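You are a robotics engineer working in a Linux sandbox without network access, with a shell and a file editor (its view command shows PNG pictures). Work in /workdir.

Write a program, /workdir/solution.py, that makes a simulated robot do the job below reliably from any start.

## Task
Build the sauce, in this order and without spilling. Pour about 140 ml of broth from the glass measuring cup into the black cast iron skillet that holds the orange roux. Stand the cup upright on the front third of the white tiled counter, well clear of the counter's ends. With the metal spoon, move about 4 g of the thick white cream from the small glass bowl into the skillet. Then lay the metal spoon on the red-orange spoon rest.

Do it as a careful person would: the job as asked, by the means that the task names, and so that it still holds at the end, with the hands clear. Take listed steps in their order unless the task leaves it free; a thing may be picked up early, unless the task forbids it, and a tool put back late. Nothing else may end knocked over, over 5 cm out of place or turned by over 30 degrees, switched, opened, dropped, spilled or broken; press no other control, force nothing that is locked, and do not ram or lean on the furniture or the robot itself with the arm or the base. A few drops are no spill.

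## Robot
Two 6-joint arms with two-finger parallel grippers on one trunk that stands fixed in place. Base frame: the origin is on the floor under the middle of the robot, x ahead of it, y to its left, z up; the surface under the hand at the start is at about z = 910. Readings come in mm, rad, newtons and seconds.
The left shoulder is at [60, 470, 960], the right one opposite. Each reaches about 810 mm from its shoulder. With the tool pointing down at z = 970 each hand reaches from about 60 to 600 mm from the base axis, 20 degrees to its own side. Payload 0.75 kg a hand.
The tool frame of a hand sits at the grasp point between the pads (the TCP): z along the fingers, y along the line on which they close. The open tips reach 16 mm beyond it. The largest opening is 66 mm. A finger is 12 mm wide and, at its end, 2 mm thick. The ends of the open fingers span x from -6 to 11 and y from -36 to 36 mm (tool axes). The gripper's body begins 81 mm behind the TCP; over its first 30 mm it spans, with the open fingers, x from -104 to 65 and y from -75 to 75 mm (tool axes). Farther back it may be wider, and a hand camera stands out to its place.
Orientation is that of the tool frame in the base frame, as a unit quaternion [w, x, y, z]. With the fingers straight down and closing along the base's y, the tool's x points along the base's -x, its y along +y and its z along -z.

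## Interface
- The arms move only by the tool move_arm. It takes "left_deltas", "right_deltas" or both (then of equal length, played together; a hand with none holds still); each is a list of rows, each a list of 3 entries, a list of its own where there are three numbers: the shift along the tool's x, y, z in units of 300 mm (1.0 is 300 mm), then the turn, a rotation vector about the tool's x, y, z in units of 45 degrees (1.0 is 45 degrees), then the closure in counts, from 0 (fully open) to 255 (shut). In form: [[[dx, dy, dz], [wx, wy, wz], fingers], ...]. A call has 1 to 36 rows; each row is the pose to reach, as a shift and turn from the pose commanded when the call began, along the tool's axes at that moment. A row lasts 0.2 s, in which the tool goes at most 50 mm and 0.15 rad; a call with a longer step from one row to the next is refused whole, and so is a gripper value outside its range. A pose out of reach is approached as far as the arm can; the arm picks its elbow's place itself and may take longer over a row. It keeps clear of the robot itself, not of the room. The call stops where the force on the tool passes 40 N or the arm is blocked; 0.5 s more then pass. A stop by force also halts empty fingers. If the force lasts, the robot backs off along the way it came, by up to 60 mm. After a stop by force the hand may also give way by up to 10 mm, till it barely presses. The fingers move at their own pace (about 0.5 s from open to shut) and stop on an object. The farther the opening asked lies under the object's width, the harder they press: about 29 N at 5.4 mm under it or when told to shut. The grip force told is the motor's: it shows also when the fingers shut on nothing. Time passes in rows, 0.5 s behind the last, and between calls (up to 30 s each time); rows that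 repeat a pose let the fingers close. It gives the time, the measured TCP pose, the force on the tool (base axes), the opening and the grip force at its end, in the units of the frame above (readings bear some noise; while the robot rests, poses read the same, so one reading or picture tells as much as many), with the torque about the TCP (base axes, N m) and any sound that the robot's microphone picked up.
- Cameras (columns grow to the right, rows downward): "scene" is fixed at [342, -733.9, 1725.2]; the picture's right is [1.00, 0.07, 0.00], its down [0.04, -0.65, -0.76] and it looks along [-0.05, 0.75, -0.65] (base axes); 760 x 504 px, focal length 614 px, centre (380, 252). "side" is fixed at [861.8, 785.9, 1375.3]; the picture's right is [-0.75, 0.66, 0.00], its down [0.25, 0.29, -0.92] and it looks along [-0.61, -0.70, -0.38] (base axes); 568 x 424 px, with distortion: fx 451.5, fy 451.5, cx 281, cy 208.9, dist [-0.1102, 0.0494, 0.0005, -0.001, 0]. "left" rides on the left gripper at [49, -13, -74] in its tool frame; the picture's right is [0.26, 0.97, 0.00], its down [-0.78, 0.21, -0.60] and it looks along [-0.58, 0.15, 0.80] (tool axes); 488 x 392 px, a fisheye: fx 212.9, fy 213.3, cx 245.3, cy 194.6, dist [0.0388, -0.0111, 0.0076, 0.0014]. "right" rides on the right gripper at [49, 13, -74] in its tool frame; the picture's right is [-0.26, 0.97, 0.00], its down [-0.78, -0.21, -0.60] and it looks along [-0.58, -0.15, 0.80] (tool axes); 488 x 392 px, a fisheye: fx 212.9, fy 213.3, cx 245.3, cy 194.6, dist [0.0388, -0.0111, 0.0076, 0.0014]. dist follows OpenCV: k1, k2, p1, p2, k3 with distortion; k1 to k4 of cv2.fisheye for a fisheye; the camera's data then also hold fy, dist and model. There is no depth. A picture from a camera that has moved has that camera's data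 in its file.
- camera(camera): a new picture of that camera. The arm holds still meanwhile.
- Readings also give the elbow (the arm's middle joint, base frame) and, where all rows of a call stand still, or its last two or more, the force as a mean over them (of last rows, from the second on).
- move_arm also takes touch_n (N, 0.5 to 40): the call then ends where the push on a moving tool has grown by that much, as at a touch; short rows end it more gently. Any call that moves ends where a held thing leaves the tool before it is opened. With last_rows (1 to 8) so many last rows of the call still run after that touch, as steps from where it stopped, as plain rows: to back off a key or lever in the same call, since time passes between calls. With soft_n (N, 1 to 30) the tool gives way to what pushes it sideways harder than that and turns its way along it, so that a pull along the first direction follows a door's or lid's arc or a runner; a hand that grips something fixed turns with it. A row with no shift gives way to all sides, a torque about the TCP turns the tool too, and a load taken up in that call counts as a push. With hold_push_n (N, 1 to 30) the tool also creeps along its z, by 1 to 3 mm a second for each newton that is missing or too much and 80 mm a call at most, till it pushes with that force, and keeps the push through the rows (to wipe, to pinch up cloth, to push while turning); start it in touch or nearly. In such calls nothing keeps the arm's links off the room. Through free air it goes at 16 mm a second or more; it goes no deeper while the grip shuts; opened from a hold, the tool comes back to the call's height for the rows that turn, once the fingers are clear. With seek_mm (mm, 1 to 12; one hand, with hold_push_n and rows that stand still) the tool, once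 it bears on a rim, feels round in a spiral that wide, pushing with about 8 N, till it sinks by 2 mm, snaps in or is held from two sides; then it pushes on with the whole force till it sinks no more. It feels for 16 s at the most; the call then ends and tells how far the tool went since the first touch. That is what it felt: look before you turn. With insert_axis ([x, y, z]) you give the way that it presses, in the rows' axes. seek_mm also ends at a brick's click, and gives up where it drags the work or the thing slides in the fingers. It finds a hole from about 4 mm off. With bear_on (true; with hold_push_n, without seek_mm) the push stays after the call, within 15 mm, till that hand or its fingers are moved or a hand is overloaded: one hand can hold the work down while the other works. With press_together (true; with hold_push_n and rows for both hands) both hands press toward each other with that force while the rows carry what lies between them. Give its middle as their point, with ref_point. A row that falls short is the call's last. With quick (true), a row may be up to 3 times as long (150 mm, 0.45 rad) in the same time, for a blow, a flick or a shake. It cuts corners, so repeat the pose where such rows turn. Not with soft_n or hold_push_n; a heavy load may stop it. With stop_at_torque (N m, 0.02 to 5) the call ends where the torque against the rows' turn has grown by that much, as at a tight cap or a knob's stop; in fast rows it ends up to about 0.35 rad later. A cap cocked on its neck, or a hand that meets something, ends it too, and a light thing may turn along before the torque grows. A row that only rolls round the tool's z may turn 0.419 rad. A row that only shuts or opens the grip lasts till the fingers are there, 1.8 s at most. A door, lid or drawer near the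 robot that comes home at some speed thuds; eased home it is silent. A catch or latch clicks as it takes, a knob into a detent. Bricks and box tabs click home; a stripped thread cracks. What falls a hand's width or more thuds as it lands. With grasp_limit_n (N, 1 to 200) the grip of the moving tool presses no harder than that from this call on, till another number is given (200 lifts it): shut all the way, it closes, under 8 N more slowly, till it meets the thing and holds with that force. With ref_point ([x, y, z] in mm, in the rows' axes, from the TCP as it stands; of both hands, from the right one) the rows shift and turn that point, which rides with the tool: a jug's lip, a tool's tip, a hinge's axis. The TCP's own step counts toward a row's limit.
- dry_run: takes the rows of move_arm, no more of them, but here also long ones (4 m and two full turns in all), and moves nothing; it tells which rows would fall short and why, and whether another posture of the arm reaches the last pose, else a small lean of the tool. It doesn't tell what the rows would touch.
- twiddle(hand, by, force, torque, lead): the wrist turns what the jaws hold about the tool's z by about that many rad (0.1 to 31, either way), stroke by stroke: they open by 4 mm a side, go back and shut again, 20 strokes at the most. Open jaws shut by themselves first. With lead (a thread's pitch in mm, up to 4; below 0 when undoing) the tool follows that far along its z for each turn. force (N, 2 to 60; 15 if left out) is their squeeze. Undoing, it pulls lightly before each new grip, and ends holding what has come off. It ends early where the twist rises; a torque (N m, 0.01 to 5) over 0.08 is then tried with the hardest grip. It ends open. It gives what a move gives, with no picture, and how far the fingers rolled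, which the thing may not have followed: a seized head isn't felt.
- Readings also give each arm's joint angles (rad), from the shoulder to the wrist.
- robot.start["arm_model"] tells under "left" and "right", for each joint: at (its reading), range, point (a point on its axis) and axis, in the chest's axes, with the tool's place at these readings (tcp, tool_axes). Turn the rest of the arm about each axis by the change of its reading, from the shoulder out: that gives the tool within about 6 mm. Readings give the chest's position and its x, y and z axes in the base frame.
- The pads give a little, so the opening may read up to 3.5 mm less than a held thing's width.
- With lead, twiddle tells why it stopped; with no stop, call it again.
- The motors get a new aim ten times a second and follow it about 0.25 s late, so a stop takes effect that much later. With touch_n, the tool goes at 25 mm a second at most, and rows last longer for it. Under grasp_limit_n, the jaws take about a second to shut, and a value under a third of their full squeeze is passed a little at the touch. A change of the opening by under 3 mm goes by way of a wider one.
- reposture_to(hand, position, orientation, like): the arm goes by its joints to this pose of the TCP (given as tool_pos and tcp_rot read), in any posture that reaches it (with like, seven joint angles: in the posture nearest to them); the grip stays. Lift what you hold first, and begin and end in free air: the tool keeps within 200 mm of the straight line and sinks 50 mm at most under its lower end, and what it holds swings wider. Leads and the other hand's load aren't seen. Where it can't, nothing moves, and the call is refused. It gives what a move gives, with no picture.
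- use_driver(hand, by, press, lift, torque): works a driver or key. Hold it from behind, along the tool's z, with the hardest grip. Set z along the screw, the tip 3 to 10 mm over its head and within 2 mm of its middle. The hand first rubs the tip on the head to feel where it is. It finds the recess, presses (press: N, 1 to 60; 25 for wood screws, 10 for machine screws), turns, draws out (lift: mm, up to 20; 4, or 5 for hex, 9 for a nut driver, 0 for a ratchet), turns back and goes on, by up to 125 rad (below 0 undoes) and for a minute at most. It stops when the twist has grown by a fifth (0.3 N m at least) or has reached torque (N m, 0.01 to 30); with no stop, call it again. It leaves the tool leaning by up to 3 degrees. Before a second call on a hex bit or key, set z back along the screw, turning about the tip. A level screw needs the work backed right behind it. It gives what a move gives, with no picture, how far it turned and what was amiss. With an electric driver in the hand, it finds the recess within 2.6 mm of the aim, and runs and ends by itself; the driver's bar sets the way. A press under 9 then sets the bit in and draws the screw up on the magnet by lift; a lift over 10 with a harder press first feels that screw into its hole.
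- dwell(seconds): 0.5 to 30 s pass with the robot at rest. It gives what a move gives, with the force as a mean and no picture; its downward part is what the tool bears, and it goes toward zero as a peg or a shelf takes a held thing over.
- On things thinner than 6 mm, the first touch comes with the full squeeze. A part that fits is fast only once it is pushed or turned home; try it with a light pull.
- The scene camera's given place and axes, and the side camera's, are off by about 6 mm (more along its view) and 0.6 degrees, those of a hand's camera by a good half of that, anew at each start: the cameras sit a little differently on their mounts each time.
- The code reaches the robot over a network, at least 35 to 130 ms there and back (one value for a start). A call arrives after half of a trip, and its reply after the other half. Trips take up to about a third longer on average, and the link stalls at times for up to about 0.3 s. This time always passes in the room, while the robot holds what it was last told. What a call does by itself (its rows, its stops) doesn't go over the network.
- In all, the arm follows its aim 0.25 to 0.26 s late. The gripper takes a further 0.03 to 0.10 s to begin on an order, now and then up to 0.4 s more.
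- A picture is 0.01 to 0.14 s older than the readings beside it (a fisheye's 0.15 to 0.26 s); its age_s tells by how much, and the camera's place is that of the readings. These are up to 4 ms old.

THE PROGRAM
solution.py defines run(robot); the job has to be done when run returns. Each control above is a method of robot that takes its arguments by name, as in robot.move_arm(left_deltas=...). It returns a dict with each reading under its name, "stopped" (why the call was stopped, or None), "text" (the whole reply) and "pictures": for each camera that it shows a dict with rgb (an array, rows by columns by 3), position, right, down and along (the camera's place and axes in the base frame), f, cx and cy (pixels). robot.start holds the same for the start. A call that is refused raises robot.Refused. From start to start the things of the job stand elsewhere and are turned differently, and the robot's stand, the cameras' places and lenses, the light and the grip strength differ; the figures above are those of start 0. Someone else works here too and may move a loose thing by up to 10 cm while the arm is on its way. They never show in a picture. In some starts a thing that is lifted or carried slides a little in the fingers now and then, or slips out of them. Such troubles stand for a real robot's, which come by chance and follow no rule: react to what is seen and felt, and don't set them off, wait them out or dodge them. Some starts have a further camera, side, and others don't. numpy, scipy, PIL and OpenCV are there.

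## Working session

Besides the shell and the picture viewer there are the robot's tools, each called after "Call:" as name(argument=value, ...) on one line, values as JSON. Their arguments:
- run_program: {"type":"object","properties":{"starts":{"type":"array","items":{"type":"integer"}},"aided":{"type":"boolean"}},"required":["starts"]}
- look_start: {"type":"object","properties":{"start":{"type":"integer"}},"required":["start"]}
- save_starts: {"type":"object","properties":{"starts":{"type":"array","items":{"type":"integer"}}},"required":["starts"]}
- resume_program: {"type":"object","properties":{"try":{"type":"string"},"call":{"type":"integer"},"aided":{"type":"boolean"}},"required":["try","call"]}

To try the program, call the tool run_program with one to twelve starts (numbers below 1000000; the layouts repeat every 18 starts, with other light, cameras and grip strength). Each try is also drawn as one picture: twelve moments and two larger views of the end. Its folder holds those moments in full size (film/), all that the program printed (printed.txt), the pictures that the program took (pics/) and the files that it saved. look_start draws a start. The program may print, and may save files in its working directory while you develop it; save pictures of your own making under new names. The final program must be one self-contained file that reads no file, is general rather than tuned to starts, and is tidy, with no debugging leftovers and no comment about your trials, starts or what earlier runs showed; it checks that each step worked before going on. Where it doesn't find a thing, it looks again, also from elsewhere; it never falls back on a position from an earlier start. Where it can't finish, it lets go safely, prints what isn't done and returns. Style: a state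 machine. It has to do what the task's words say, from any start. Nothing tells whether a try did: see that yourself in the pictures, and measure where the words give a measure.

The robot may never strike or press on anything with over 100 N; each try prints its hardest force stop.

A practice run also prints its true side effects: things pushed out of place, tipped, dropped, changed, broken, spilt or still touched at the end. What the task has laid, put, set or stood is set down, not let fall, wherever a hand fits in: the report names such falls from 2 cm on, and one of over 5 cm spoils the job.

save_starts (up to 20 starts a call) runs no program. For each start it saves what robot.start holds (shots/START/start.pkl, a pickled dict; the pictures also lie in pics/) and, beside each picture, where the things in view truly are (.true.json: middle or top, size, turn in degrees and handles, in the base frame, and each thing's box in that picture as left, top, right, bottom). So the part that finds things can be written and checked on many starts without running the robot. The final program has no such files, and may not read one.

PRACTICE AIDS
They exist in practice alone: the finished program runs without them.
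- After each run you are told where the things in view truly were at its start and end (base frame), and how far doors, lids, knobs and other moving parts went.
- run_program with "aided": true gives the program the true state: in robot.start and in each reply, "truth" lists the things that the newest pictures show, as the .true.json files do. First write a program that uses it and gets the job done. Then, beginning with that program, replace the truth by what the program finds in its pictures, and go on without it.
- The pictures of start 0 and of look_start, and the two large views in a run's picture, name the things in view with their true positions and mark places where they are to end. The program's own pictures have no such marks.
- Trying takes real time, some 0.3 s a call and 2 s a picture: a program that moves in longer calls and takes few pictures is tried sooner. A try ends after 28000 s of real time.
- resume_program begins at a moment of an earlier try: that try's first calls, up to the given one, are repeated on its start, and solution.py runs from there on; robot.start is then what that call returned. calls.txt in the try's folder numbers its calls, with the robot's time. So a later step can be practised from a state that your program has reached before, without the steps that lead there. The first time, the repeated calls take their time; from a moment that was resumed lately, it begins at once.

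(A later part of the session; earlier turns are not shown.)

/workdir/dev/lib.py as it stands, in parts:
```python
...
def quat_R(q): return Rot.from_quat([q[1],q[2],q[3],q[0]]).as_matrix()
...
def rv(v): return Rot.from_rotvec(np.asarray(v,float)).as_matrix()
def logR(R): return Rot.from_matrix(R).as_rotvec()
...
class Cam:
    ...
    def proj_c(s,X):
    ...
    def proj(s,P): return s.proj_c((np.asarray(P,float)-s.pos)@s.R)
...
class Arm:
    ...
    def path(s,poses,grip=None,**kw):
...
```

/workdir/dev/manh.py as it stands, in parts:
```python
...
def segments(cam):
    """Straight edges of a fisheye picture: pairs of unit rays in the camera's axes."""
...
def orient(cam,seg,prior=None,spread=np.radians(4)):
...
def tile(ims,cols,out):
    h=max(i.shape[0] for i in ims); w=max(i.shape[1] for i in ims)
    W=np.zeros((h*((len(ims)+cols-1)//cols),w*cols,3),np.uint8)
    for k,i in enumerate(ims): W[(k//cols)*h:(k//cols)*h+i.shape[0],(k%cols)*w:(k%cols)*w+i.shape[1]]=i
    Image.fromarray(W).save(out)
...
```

View /workdir/dev/m1.png

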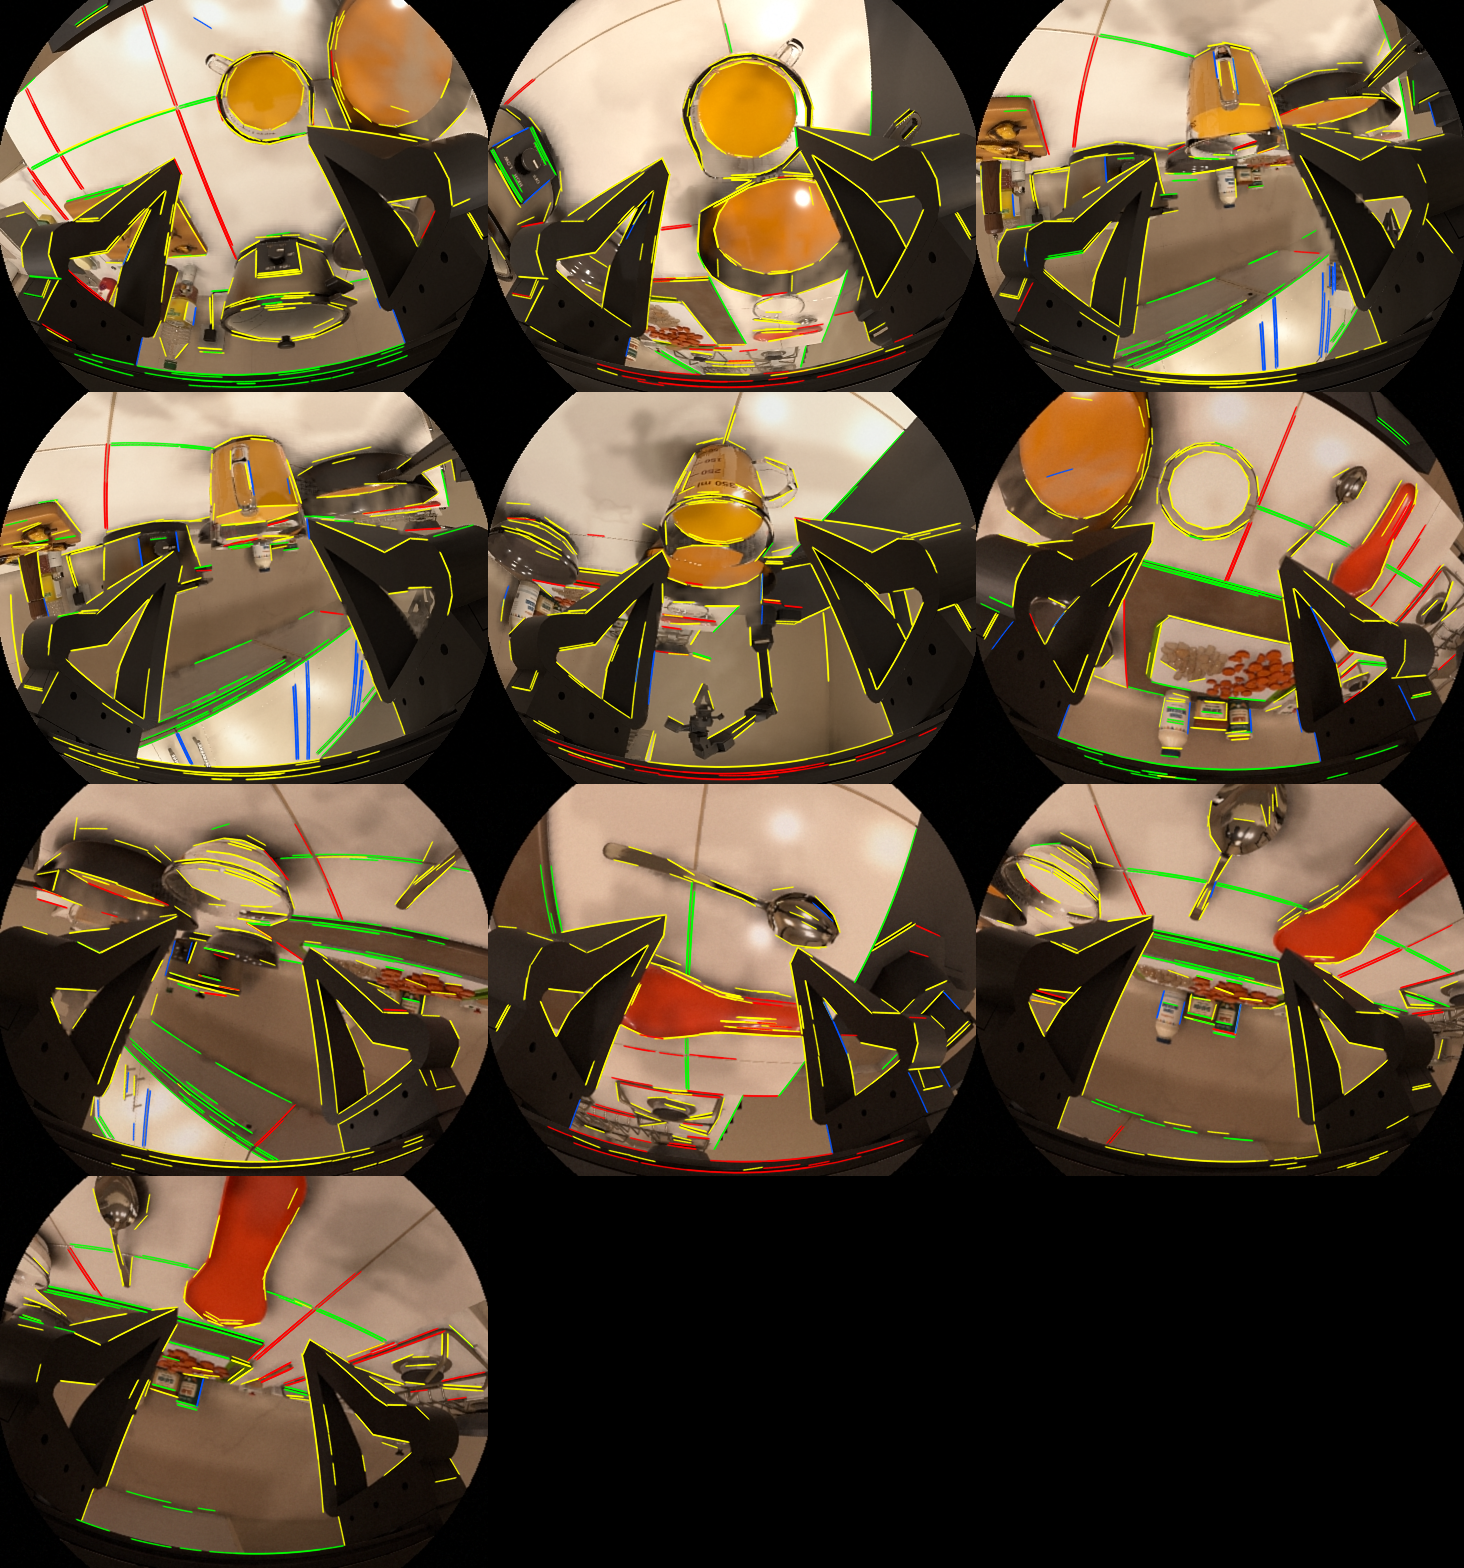

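```bash
cd /workdir; cat > dev/t1.py <<'E'
import sys; sys.path.insert(0,'/workdir/dev')
from manh import *
for s in range(18):
    st=pickle.load(open(f'shots/{s}/start.pkl','rb'))
    o=[]
    for h in('left','right'):
        p=st['pictures'][h]; c=Cam(p); R=quat_R(st[h+'_tcp_rot'])
        o.append((p['rgb'].shape[:2],p['f'],p['fy'],p['cx'],p['cy'],p['dist'].tolist(),np.round(R.T@(c.pos-st[h+'_tool_pos']),1).tolist(),np.round(R.T@c.R[:,2],3).tolist()))
    print(s,o[0],o[1][:5],o[1][6:])
log=pickle.load(open('runs/003_start7/log.pkl','rb')); ims=[]
for h in('left','right'):
    A=np.array([e['pic']['rgb'] for e in log if e['kind']=='pic' and e['cam']==h]).astype(float)
    m=(255*(A.mean(0)/255)**0.6).astype(np.uint8); m=cv2.resize(m,None,fx=2,fy=2,interpolation=cv2.INTER_CUBIC)
    cam=Cam([e['pic'] for e in log if e['kind']=='pic' and e['cam']==h][0]); e=[e for e in log if e['kind']=='pic' and e['cam']==h][0]
    R=quat_R(e['r'][h+'_tcp_rot']); p=np.array(e['r'][h+'_tool_pos'])
    for y in(-33,0,33):
        for z in(16,0,-20,-40):
            for x in(-6,0,6):
                u=cam.proj(p+R@[x,y,z])*2+.5; cv2.circle(m,tuple(np.round(u).astype(int)),2,(255,0,0) if x<0 else (0,255,0) if x==0 else (0,0,255),-1)
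    ims.append(m)
tile(ims,2,'dev/m1.png')
E
python3 dev/t1.py
```

```text
0 ((392, 488), 212.9, 213.3, 245.3, 194.6, [0.0388, -0.0111, 0.0076, 0.0014], [48.6, -14.8, -73.6], [-0.578, 0.153, 0.802]) ((392, 488), 212.9, 213.3, 245.3, 194.6) ([49.6, 13.0, -74.3], [-0.579, -0.153, 0.801])
1 ((392, 488), 212.9, 213.3, 245.3, 194.6, [0.0388, -0.0111, 0.0076, 0.0014], [49.3, -13.1, -73.8], [-0.576, 0.152, 0.803]) ((392, 488), 212.9, 213.3, 245.3, 194.6) ([48.2, 13.8, -74.0], [-0.577, -0.152, 0.803])
2 ((392, 488), 212.9, 213.3, 245.3, 194.6, [0.0388, -0.0111, 0.0076, 0.0014], [48.9, -11.1, -73.8], [-0.576, 0.152, 0.803]) ((392, 488), 212.9, 213.3, 245.3, 194.6) ([47.3, 12.9, -74.4], [-0.577, -0.152, 0.802])
3 ((392, 488), 212.9, 213.3, 245.3, 194.6, [0.0388, -0.0111, 0.0076, 0.0014], [47.9, -14.4, -73.6], [-0.578, 0.153, 0.802]) ((392, 488), 212.9, 213.3, 245.3, 194.6) ([49.7, 12.9, -74.1], [-0.579, -0.152, 0.801])
4 ((392, 488), 212.9, 213.3, 245.3, 194.6, [0.0388, -0.0111, 0.0076, 0.0014], [49.4, -14.3, -73.8], [-0.578, 0.152, 0.801]) ((392, 488), 212.9, 213.3, 245.3, 194.6) ([49.2, 13.6, -74.5], [-0.577, -0.153, 0.803])
5 ((392, 488), 212.9, 213.3, 245.3, 194.6, [0.0388, -0.0111, 0.0076, 0.0014], [47.9, -11.8, -73.7], [-0.578, 0.152, 0.802]) ((392, 488), 212.9, 213.3, 245.3, 194.6) ([48.2, 12.4, -74.4], [-0.576, -0.153, 0.803])
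6 ((392, 488), 212.9, 213.3, 245.3, 194.6, [0.0388, -0.0111, 0.0076, 0.0014], [46.5, -13.0, -73.5], [-0.575, 0.152, 0.804]) ((392, 488), 212.9, 213.3, 245.3, 194.6) ([49.2, 11.4, -74.5], [-0.574, -0.153, 0.804])
7 ((392, 488), 212.9, 213.3, 245.3, 194.6, [0.0388, -0.0111, 0.0076, 0.0014], [50.2, -12.9, -74.1], [-0.576, 0.154, 0.803]) ((392, 488), 212.9, 213.3, 245.3, 194.6) ([48.9, 14.1, -74.3], [-0.577, -0.153, 0.802])
8 ((392, 488), 212.9, 213.3, 245.3, 194.6, [0.0388, -0.0111, 0.0076, 0.0014], [47.8, -14.3, -73.6], [-0.577, 0.152, 0.803]) ((392, 488), 212.9, 213.3, 245.3, 194.6) ([49.6, 12.4, -74.2], [-0.578, -0.153, 0.802])
9 ((392, 488), 212.9, 213.3, 245.3, 194.6, [0.0388, -0.0111, 0.0076, 0.0014], [47.6, -11.4, -73.9], [-0.577, 0.152, 0.802]) ((392, 488), 212.9, 213.3, 245.3, 194.6) ([47.9, 12.0, -74.1], [-0.577, -0.152, 0.803])
10 ((392, 488), 212.9, 213.3, 245.3, 194.6, [0.0388, -0.0111, 0.0076, 0.0014], [47.1, -14.5, -73.5], [-0.577, 0.153, 0.803]) ((392, 488), 212.9, 213.3, 245.3, 194.6) ([50.0, 12.3, -74.6], [-0.575, -0.153, 0.804])
11 ((392, 488), 212.9, 213.3, 245.3, 194.6, [0.0388, -0.0111, 0.0076, 0.0014], [50.3, -13.8, -73.6], [-0.577, 0.152, 0.803]) ((392, 488), 212.9, 213.3, 245.3, 194.6) ([48.7, 14.2, -74.7], [-0.576, -0.152, 0.803])
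12 ((392, 488), 212.9, 213.3, 245.3, 194.6, [0.0388, -0.0111, 0.0076, 0.0014], [49.9, -14.1, -73.4], [-0.578, 0.153, 0.802]) ((392, 488), 212.9, 213.3, 245.3, 194.6) ([49.3, 14.0, -74.0], [-0.579, -0.152, 0.801])
13 ((392, 488), 212.9, 213.3, 245.3, 194.6, [0.0388, -0.0111, 0.0076, 0.0014], [49.7, -11.9, -73.8], [-0.578, 0.152, 0.802]) ((392, 488), 212.9, 213.3, 245.3, 194.6) ([47.7, 13.1, -73.9], [-0.579, -0.153, 0.801])
14 ((392, 488), 212.9, 213.3, 245.3, 194.6, [0.0388, -0.0111, 0.0076, 0.0014], [47.6, -13.7, -73.7], [-0.578, 0.153, 0.801]) ((392, 488), 212.9, 213.3, 245.3, 194.6) ([49.0, 12.3, -74.1], [-0.575, -0.152, 0.804])
15 ((392, 488), 212.9, 213.3, 245.3, 194.6, [0.0388, -0.0111, 0.0076, 0.0014], [49.7, -14.3, -73.8], [-0.578, 0.155, 0.801]) ((392, 488), 212.9, 213.3, 245.3, 194.6) ([49.0, 13.9, -74.5], [-0.577, -0.152, 0.802])
16 ((392, 488), 212.9, 213.3, 245.3, 194.6, [0.0388, -0.0111, 0.0076, 0.0014], [47.3, -12.4, -73.8], [-0.577, 0.154, 0.802]) ((392, 488), 212.9, 213.3, 245.3, 194.6) ([48.2, 12.0, -74.2], [-0.578, -0.153, 0.802])
17 ((392, 488), 212.9, 213.3, 245.3, 194.6, [0.0388, -0.0111, 0.0076, 0.0014], [50.8, -13.4, -74.0], [-0.574, 0.153, 0.804]) ((392, 488), 212.9, 213.3, 245.3, 194.6) ([48.7, 14.5, -74.6], [-0.575, -0.153, 0.804])
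```

View /workdir/dev/m1.png

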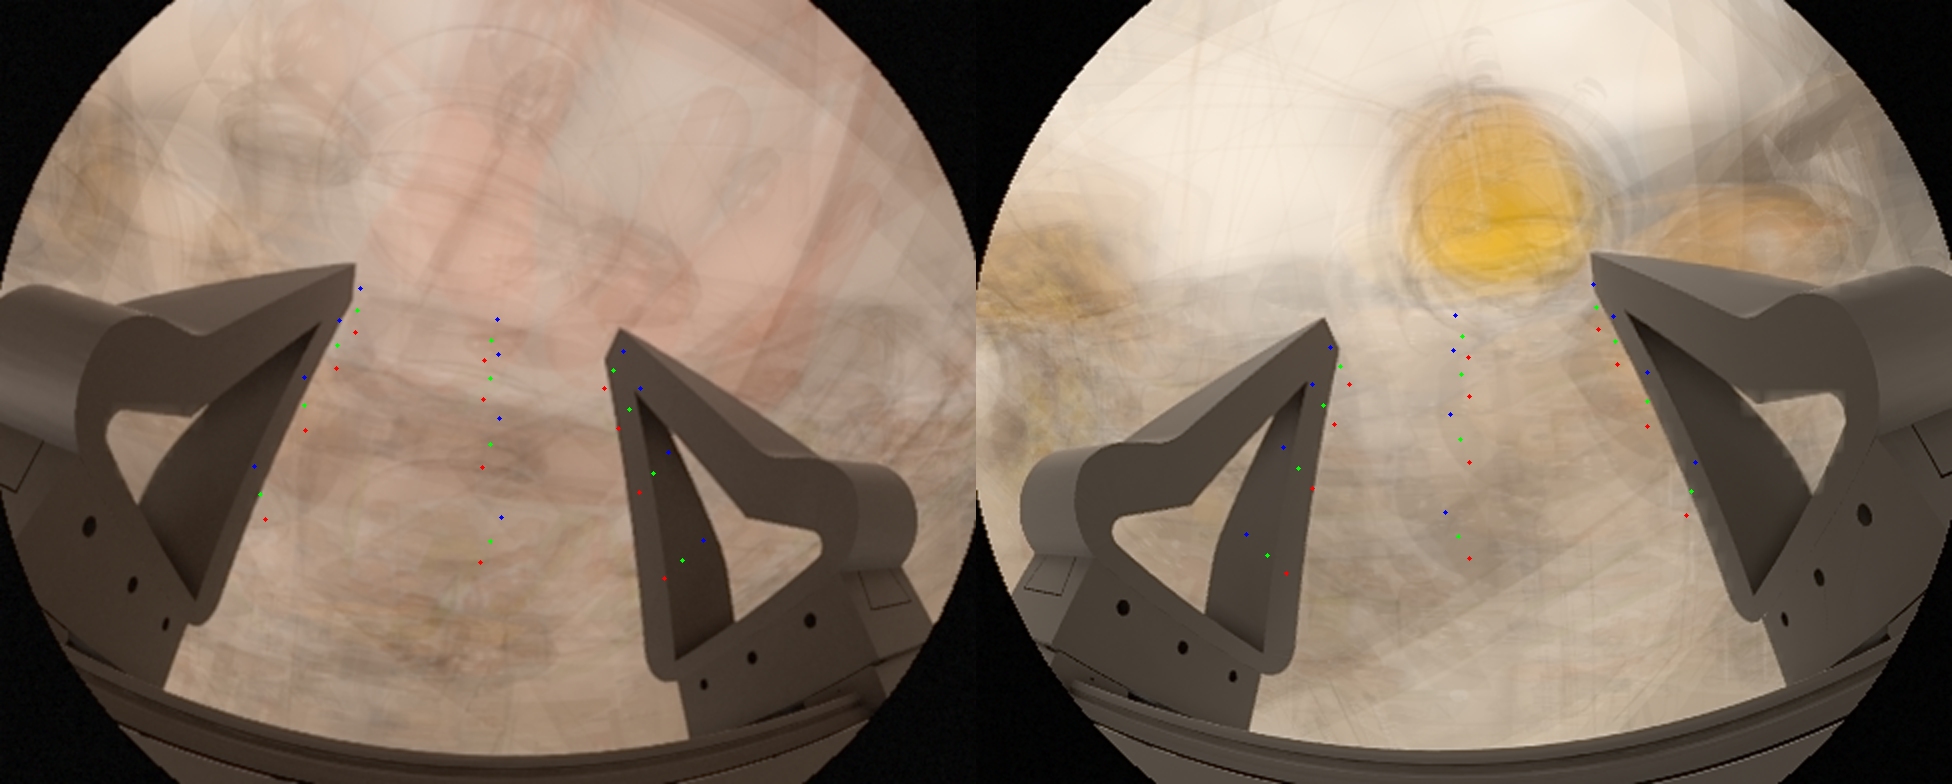

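```bash
cd /workdir; cat > dev/t1.py <<'E'
import sys; sys.path.insert(0,'/workdir/dev')
from manh import *
ims=[]
for s in range(0,18,2):
    st=pickle.load(open(f'shots/{s}/start.pkl','rb'))
    for h in('left','right'):
        cam=Cam(st['pictures'][h]); R=quat_R(st[h+'_tcp_rot']); p=np.array(st[h+'_tool_pos'])
        m=cv2.resize((255*(cam.rgb[110:200,140:350]/255)**0.6).astype(np.uint8),None,fx=3,fy=3,interpolation=cv2.INTER_CUBIC)
        for y in(-33,33):
            for x in(-6,0,11):
                u=(cam.proj(p+R@[x,y,16])-[140,110])*3+1; cv2.circle(m,tuple(np.round(u).astype(int)),2,(255,0,0) if x<0 else (0,255,0) if x==0 else (0,0,255),-1)
        ims.append(m)
tile(ims[0::2][:5]+ims[1::2][:5],2,'dev/m1.png')
E
python3 dev/t1.py
```

```text
(no output)
```

View /workdir/dev/m1.png

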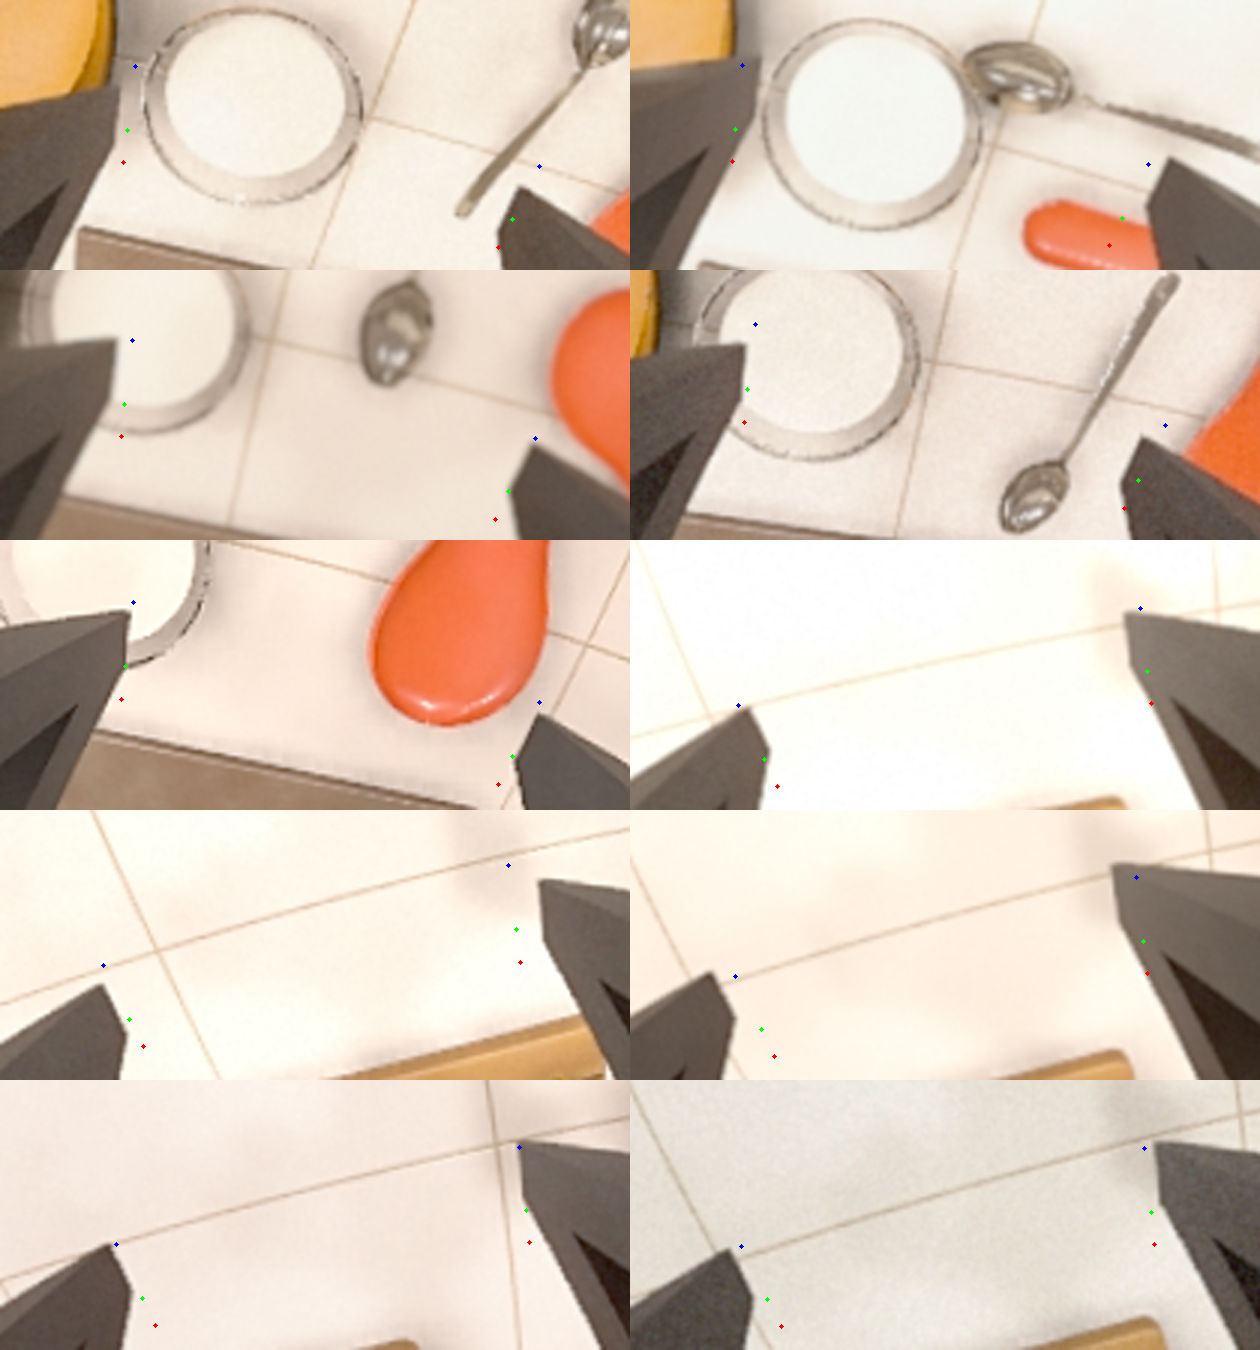

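```bash
cd /workdir; cat >> dev/lib.py <<'E'
JI=[0,1,3,4,5,6]
class Kin:
    def __init__(s,start,side):
        m=start['arm_model'][side]; C=np.array(start['chest axes']).T; c=np.array(start['chest position'])
        s.at=np.array(m['at'])[JI]; s.rng=np.array(m['range'])[JI]
        s.pt=np.array(m['point'])[JI]@C.T+c; ax=np.array(m['axis'])[JI]@C.T; s.ax=ax/np.linalg.norm(ax,axis=1,keepdims=True)
        s.p0=C@m['tcp']+c; u,_,v=np.linalg.svd(C@np.array(m['tool_axes']).T); s.R0=u@v
    def fk(s,q,jac=False):
        R=np.eye(3); t=np.zeros(3); A=[]; P=[]
        Ms=Rot.from_rotvec(s.ax*(np.asarray(q)-s.at)[:,None]).as_matrix()
        for i in range(6):
            A.append(R@s.ax[i]); P.append(R@s.pt[i]+t)
            t=t+R@(s.pt[i]-Ms[i]@s.pt[i]); R=R@Ms[i]
        p=R@s.p0+t
        if jac:
            A=np.array(A); P=np.array(P); return p,R@s.R0,np.vstack([np.cross(A,p-P).T,A.T]),P
        return p,R@s.R0
    def ik(s,p,R,q):
        q=np.array(q,float)
        for _ in range(40):
            a,B,J,_=s.fk(q,True); e=np.r_[(p-a)/300,logR(R@B.T)]
            if np.abs(e).max()<2e-4: break
            J=J.copy(); J[:3]/=300; d=J.T@np.linalg.solve(J@J.T+1e-4*np.eye(6),e)
            q=np.clip(q+d*min(1,0.4/np.abs(d).max()),s.rng[:,0],s.rng[:,1])
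        return q,np.abs(e).max()
def joints(r,side): return np.array(r[side+'_joint angles'])[JI]
E
cat > dev/t1.py <<'E'
import sys; sys.path.insert(0,'/workdir/dev')
from manh import *
from scipy.optimize import least_squares
st=pickle.load(open('shots/7/start.pkl','rb'))
log=pickle.load(open('runs/003_start7/log.pkl','rb'))
for h in('left','right'):
    K=Kin(st,h); E=[e for e in log if e['kind']=='pic' and e['cam']==h]
    A=np.array([e['pic']['rgb'].mean(-1) for e in E]); mask=cv2.dilate((np.percentile(A,85,axis=0)<75).astype(np.uint8),np.ones((7,7),np.uint8))
    D=[]
    for e in E:
        cam=Cam(e['pic']); seg=segments(cam); p=np.round(cam.proj_c(seg.mean(1))).astype(int); seg=seg[mask[p[:,1],p[:,0]]==0]
        R,Hs,k,inl=orient(cam,seg); q=joints(e['r'],h); Rt=quat_R(e['r'][h+'_tcp_rot']); a,B=K.fk(q)
        D.append((q,R,Hs,B.T@cam.R,cam,seg)); 
        print(np.round(a-e['r'][h+'_tool_pos'],1),np.round(np.degrees(logR(B@Rt.T)),2),np.round(Rt.T@(cam.pos-e['r'][h+'_tool_pos']),1),np.round(np.degrees(logR(R@cam.R.T)),2))
    def res(x):
        return np.concatenate([np.degrees(logR(K.fk(q+x[:6])[1]@rv(x[6:9])@M@R.T)) for q,R,Hs,M,_,_ in D]+[x[:6]*0.2/0.05,x[6:]*0.2/0.006])
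    r=least_squares(res,np.zeros(9),loss='cauchy',f_scale=0.3)
    print(h,np.round(np.degrees(r.x),2)); print(np.round(r.fun[:-9].reshape(-1,3),2))
E
python3 dev/t1.py
```

```text
[ 0.1  0.1 -0.6] [0.03 0.14 0.06] [ 49.9 -13.1 -73.7] [-0.65 -0.74  3.16]
[ 0.1 -0.2 -0. ] [-0.02  0.04 -0.04] [ 49.5 -13.7 -73.4] [-0.67 -0.99  3.26]
[ 0.2  0.5 -0.3] [ 0.06  0.11 -0.04] [ 49.9 -13.9 -74.8] [-1.91  0.21  3.05]
[0.3 0.2 0.3] [-0.07 -0.02  0.07] [ 49.6 -14.1 -74.9] [-2.01  1.06  2.9 ]
[-0.  -0.2  0.1] [-0.01  0.02 -0.07] [ 50.1 -13.  -73.9] [-0.56 -1.06  3.17]
[0.5 0.1 0.1] [ 0.01 -0.05 -0.03] [ 50.  -13.  -73.5] [-0.78 -1.06  3.26]
[ 0.  -0.1  0.1] [-0.09 -0.05  0.05] [ 48.8 -11.1 -74. ] [-0.5  -0.78  3.41]
[ 0.   0.2 -0.4] [-0.03  0.08  0.07] [ 48.3 -14.4 -73.6] [-0.84 -1.04  3.47]
[0.  0.3 0.1] [0.14 0.02 0.04] [ 48.2 -14.6 -73.8] [0.16 0.68 3.52]
[ 0.1 -0.   0.4] [-0.1  -0.04 -0.03] [ 50.1 -13.1 -74.8] [-2.63 -0.8   2.55]
[0.2 0.1 0.9] [-0.08 -0.08  0.05] [ 50.2 -12.4 -73.9] [-0.01 -1.2   3.35]
[0.3 0.2 0.1] [-0.05  0.   -0.1 ] [ 49.6 -13.8 -73.9] [-0.25 -1.3   3.25]
[0.2 0.2 0.2] [-0.03  0.1   0.01] [ 49.7 -12.7 -74.9] [-1.94 -1.14  2.9 ]
left [-0.14 -0.08 -0.08  0.31 -0.97  3.09 -0.18 -0.08 -0.03]
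[[-0.07 -0.04  0.04]
 [-0.23  0.13  0.02]
 [-0.09  0.07  0.04]
 [-0.01 -0.05  0.04]
 [ 0.09  0.04  0.08]
 [ 0.3  -0.    0.08]
 [ 0.05 -0.03 -0.06]
 [ 0.04 -0.05 -0.12]
 [-0.04 -0.03 -0.09]
 [-0.01  0.2  -0.09]
 [-0.05  0.02 -0.04]
 [ 0.01 -0.    0.05]
 [ 0.1  -0.03  0.03]]
[ 0.1  0.4 -0.3] [-0.09  0.1   0.  ] [ 48.8  14.3 -74. ] [-2.41 -1.94  2.58]
[-0.2 -0.1  0.1] [0.03 0.03 0.02] [ 48.1  13.3 -73.8] [-2.05 -1.72  2.47]
[0.  0.  0.2] [ 0.01 -0.04 -0.09] [ 48.1  13.7 -73.9] [-2.27 -2.    3.08]
[ 0.5 -0.5 -0.1] [-0.01  0.04 -0.06] [ 48.2  12.4 -74.2] [-2.33 -1.37  3.18]
[-0.2 -0.4 -0. ] [-0.01  0.05 -0.01] [ 47.9  13.6 -73.5] [-3.07 -2.57  3.32]
[-0.  -0.2 -0.1] [-0.05  0.05 -0.01] [ 48.2  13.3 -73.5] [-3.9  -2.75  3.45]
[ 0.2 -0.1 -0. ] [-0.05 -0.06 -0.04] [ 48.4  13.5 -73. ] [-4.12 -2.93  3.58]
[ 0.  -0.1  0.2] [ 0.09 -0.05 -0.03] [ 48.2  13.3 -72.9] [-4.13 -3.05  3.81]
[ 0.2 -0.2 -0.6] [-0.13  0.06 -0.01] [ 48.3  13.3 -72.9] [-3.48 -2.63  3.38]
[ 0.2 -0.1  0.3] [ 0.   -0.01 -0.04] [ 48.   13.3 -73. ] [-3.79 -3.15  3.54]
[0.  0.4 0.3] [0.05 0.06 0.02] [ 47.8  13.8 -73.4] [-3.81 -2.86  3.34]
[-0.1 -0.   0.3] [-0.09 -0.02  0.08] [ 48.4  13.8 -73.6] [-3.31 -2.39  3.22]
[-0.1  0.3  0.5] [ 0.08 -0.02 -0.03] [ 48.4  12.3 -73.4] [-2.55 -1.52  3.81]
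[ 0.   0.6 -0.1] [0.06 0.16 0.09] [ 48.8  11.9 -72.9] [ 2.95  0.27 -2.39]
[ 0.  -0.1  0.3] [ 0.01  0.01 -0.14] [ 47.8  12.7 -73.9] [-2.67 -1.46  2.58]
right [ 0.86 -0.07 -0.07 -3.15  0.55 -2.72 -0.11 -0.43 -0.03]
[[-0.04  0.03 -0.07]
 [-0.14  0.07 -0.02]
 [-0.04  0.26  0.03]
 [ 0.08 -0.1  -0.1 ]
 [ 0.03  0.27  0.03]
 [ 0.15  0.04 -0.01]
 [ 0.05  0.12 -0.03]
 [ 0.12  0.12 -0.06]
 [-0.57 -0.54  0.3 ]
 [-0.33 -0.03  0.03]
 [ 0.03  0.01  0.02]
 [-0.04 -0.25  0.11]
 [ 0.08 -0.11 -0.04]
 [-4.75 -2.09  6.26]
 [ 0.16 -0.13 -0.05]]
```

```bash
cd /workdir; cat > dev/t2.py <<'E'
import sys; sys.path.insert(0,'/workdir/dev')
from manh import *
st=pickle.load(open('shots/7/start.pkl','rb'))
log=pickle.load(open('runs/003_start7/log.pkl','rb'))
X={'left':[-0.14,-0.08,-0.08,0.31,-0.97,3.09,-0.18,-0.08,-0.03],'right':[0.86,-0.07,-0.07,-3.15,0.55,-2.72,-0.11,-0.43,-0.03]}
def circ(c,r,z): t=np.linspace(0,2*np.pi,60); return np.stack([c[0]+r*np.cos(t),c[1]+r*np.sin(t),np.full(60,z)],-1)
ims=[]
for h in('right','left'):
    K=Kin(st,h); E=[e for e in log if e['kind']=='pic' and e['cam']==h]; x=np.radians(X[h])
    for e in [E[i] for i in ([0,2,3,5,7,12] if h=='right' else [0,1,2,5,7,9])]:
        cam=Cam(e['pic']); q=joints(e['r'],h); a,B=K.fk(q); a2,B2=K.fk(q+x[:6])
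        cam.R=B2@rv(x[6:])@B.T@cam.R; cam.pos=a2+B2@[48.7,13 if h=='right' else -13,-74]
        im=cam.rgb.copy()
        c=np.array([370,-210])+np.array([1,1])*7
        curves=[circ(c,48,1007),circ(c,38,910),circ([380,210],56,954),circ([362,12],127,960)]
        t=np.linspace(0,1,50)[:,None]
        for xx in(225,390): curves.append(np.array([xx,-700,910])*(1-t)+np.array([xx,600,910])*t)
        for yy in(-330,270,570): curves.append(np.array([225,yy,910])*(1-t)+np.array([800,yy,910])*t)
        for C in curves:
            for u in cam.proj(C):
                cv2.circle(im,tuple(np.round(u*16).astype(int)),14,(0,0,255),-1,cv2.LINE_AA,4)
        ims.append(im[:260])
tile(ims,3,'dev/m1.png')
E
python3 dev/t2.py
```

```text
(no output)
```

View /workdir/dev/m1.png

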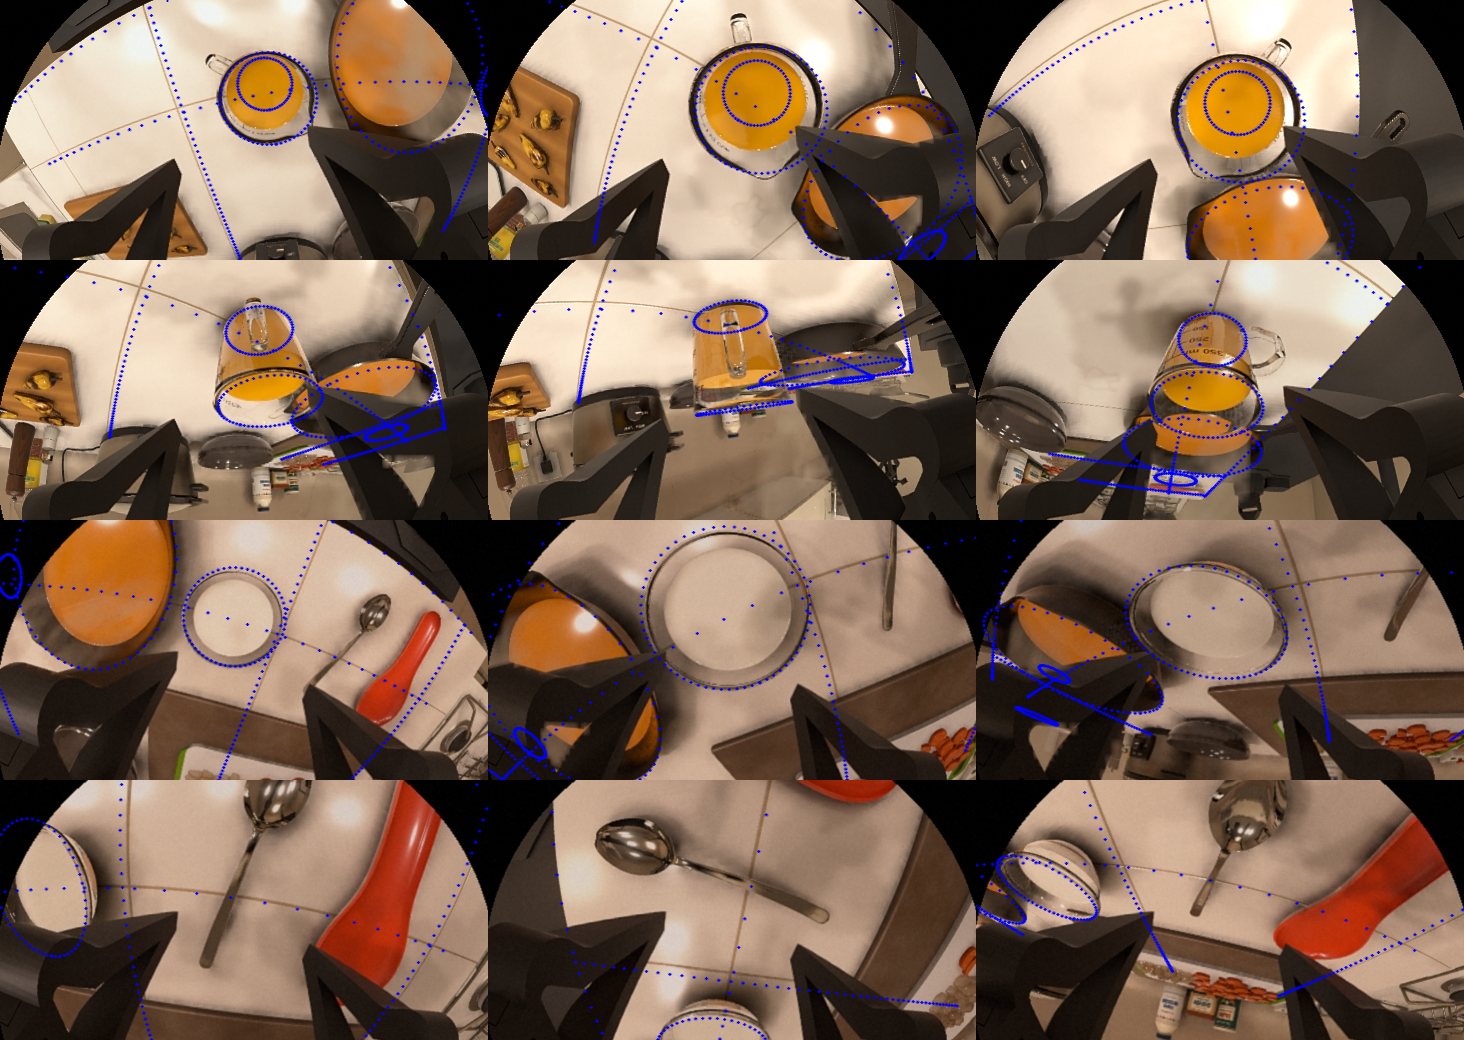

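```bash
cd /workdir; cat > dev/t3.py <<'E'
import sys; sys.path.insert(0,'/workdir/dev')
from manh import *
st=pickle.load(open('shots/7/start.pkl','rb'))
log=pickle.load(open('runs/003_start7/log.pkl','rb'))
X={'left':[-0.14,-0.08,-0.08,0.31,-0.97,3.09,-0.18,-0.08,-0.03],'right':[0.86,-0.07,-0.07,-3.15,0.55,-2.72,-0.11,-0.43,-0.03]}
def getcam(h,i):
    K=Kin(st,h); e=[e for e in log if e['kind']=='pic' and e['cam']==h][i]; x=np.radians(X[h])
    cam=Cam(e['pic']); q=joints(e['r'],h); a,B=K.fk(q); a2,B2=K.fk(q+x[:6])
    cam.R=B2@rv(x[6:])@B.T@cam.R; cam.pos=a2+B2@[48.7,13 if h=='right' else -13,-74]; return cam
def plane(cam,o,U,V,u0,u1,v0,v1,s=5,grid=10):
    u,v=np.meshgrid(np.arange(u0,u1,1/s),np.arange(v1,v0,-1/s)); uv=cam.proj(np.array(o)+u[...,None]*np.array(U)+v[...,None]*np.array(V)).astype(np.float32)
    im=cv2.remap(cam.rgb,uv[...,0],uv[...,1],cv2.INTER_CUBIC)
    for a in range(-200,200,grid):
        for b in range(-200,200,grid):
            if u0<a<u1 and v0<b<v1: cv2.circle(im,(int((a-u0)*s),int((v1-b)*s)),2 if a%50==0 and b%50==0 else 1,(0,0,255) if a and b else (0,200,0),-1)
    return im
if __name__=='__main__':
    d=np.array([1,1,0])/2**.5; n=np.array([-1,1,0])/2**.5; c=np.array([377,-203,910.])
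    ims=[plane(getcam('right',13),c,d,[0,0,1],-90,70,-10,110),plane(getcam('right',12),c,d,[0,0,1],-90,70,-10,110),plane(getcam('right',2),c+[0,0,94],d,n,-90,70,-60,60),plane(getcam('right',7),c-d*70,n,[0,0,1],-80,80,-10,110)]
    tile(ims,2,'dev/m1.png')
E
python3 dev/t3.py
```

```text
(no output)
```

View /workdir/dev/m1.png

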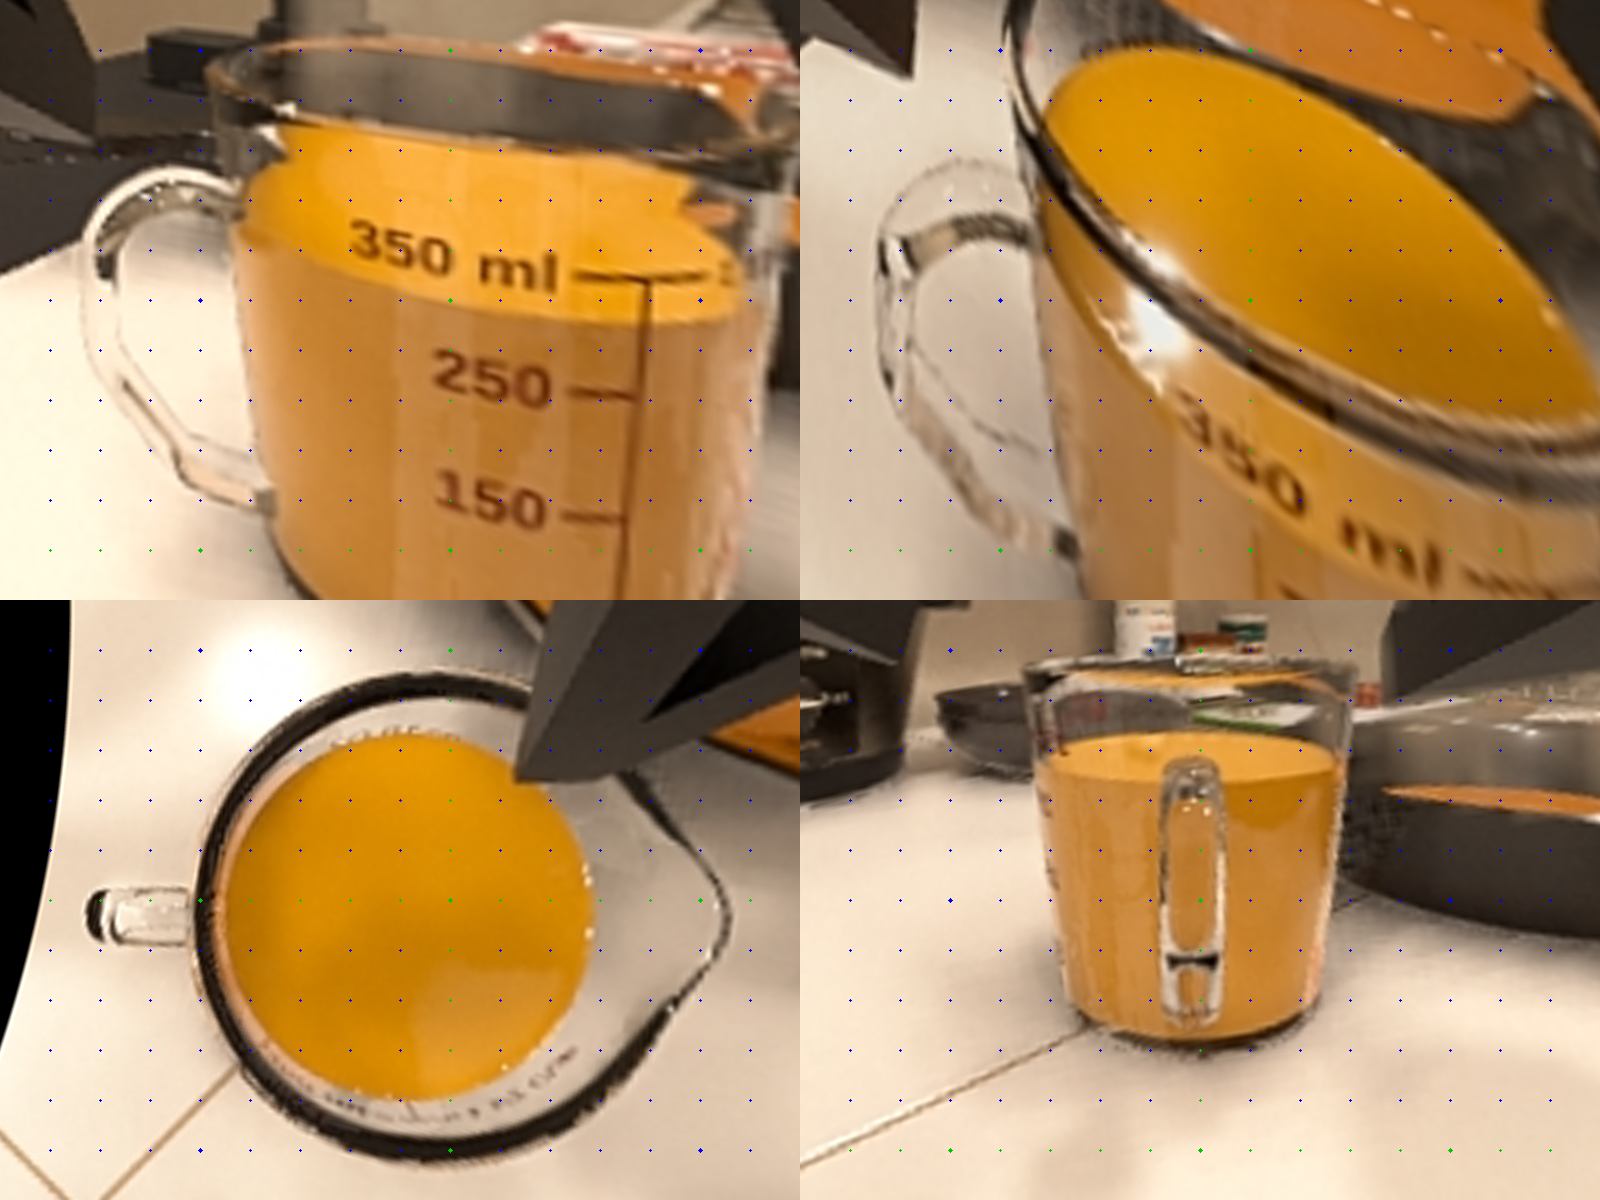

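```bash
cd /workdir; cat > dev/t1.py <<'E'
import sys; sys.path.insert(0,'/workdir/dev')
from lib import *
np.set_printoptions(suppress=True,linewidth=200)
st=pickle.load(open('shots/7/start.pkl','rb'))
log=pickle.load(open('runs/003_start7/log.pkl','rb'))
for h in('right','left'):
    K=Kin(st,h); prev=joints(st,h)
    for e in [e for e in log if e['kind']=='move' and e['side']==h][:8 if h=='right' else 30]:
        q=joints(e['r'],h); qc,err=K.ik(*e['cmd'],q); qm,_=K.ik(np.array(e['r'][h+'_tool_pos']),quat_R(e['r'][h+'_tcp_rot']),q)
        print(h,'moved',np.round(qc-prev,2),'lag mrad',np.round((q-qc)*1000),'F',e['r'][h+'_force']); prev=qc
E
python3 dev/t1.py
```

```text
right moved [ 0.68  0.54 -0.57 -0.    0.02  0.68] lag mrad [  5.   9. -10.  -4.   5.   3.] F [-13.3, -10.8, -12.6]
right moved [-0.01  0.04 -0.06 -0.    0.02 -0.8 ] lag mrad [ 7.  2. -3. -9.  6.  7.] F [-15.0, -10.3, -12.4]
right moved [ 0.   -0.02  0.23 -0.   -0.21  0.  ] lag mrad [  4.  21. -13. -10.   9.   6.] F [8.8, 6.6, 6.3]
right moved [ 0.03  0.02 -0.03 -0.    0.01 -0.76] lag mrad [-0. -1. 11. -8. -2.  7.] F [-8.7, -7.6, -4.3]
right moved [-0.07 -0.44  0.53  0.06 -0.44  0.71] lag mrad [  5.  26. -10.  -8.  12.   1.] F [10.6, 8.1, 7.0]
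right moved [-0.08 -0.34  0.48  0.15 -0.47 -0.16] lag mrad [ 10.  14.  -3. -21.   3.  16.] F [7.3, 6.5, 5.3]
right moved [-0.1  -0.19  0.33  0.39 -0.32 -0.41] lag mrad [  2.  13.  -6. -13.   6.   6.] F [9.1, 5.3, 3.7]
right moved [-0.09 -0.06  0.21  0.66 -0.1  -0.69] lag mrad [ -7.  13.  -7.   4.  10. -15.] F [8.5, 5.3, 2.7]
left moved [ 0.13  0.33 -0.22  0.   -0.12  0.13] lag mrad [-8.  1. -3.  2. 16. -8.] F [-11.5, 9.3, -7.1]
left moved [-0.01  0.08  0.22 -0.   -0.3  -0.79] lag mrad [ 1. -8. -3. -2.  2. -2.] F [2.3, -3.1, 6.9]
left moved [-0.08 -0.53  0.75  0.19 -0.8  -0.19] lag mrad [ 2. 20. -7. -8.  5.  8.] F [10.1, -8.3, 3.3]
left moved [-0.12 -0.25  0.4   0.77 -0.36 -0.81] lag mrad [-2. 10. -8.  1. 11. -4.] F [9.0, -6.3, 2.4]
left moved [-0.16  0.39 -0.95 -0.96  1.35  1.42] lag mrad [  0. -12.  14.   9.  -8.  -8.] F [-10.8, 1.7, -9.2]
left moved [-0.01  0.1   0.25 -0.   -0.35 -0.17] lag mrad [ 2. -4. -8.  2.  3. -2.] F [0.8, -2.5, 7.3]
left moved [-0.01 -0.1   0.12  0.   -0.01  1.56] lag mrad [-1. 20. -7.  6.  4. -8.] F [13.2, -4.9, 1.8]
left moved [ 0.1   0.1  -0.11 -0.    0.01 -3.04] lag mrad [-7. -4.  3.  4.  2. -3.] F [-10.5, 5.2, -5.1]
left moved [-0.5   0.05  0.06  0.59  0.11 -0.64] lag mrad [-2. -8. -5. -1.  3. -3.] F [-1.5, -1.4, 2.8]
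left moved [ 0.56 -0.69  0.61 -0.89 -0.79  2.45] lag mrad [-12.  10. -10.  17.   0. -20.] F [11.9, -1.5, 1.1]
left moved [-0.53  0.52 -0.7   0.3   0.83 -0.55] lag mrad [-3. -9.  8. 12. -5. -3.] F [-10.8, -2.3, -7.1]
left moved [ 0.05  0.02 -0.02 -0.    0.   -1.  ] lag mrad [-9. -5.  3. 10.  3. -7.] F [-10.1, 0.6, -5.9]
left moved [-0.23 -0.75  0.75  0.24 -0.66  0.71] lag mrad [ 1. 13. -5. 11.  6. -6.] F [8.4, 0.9, 5.9]
```

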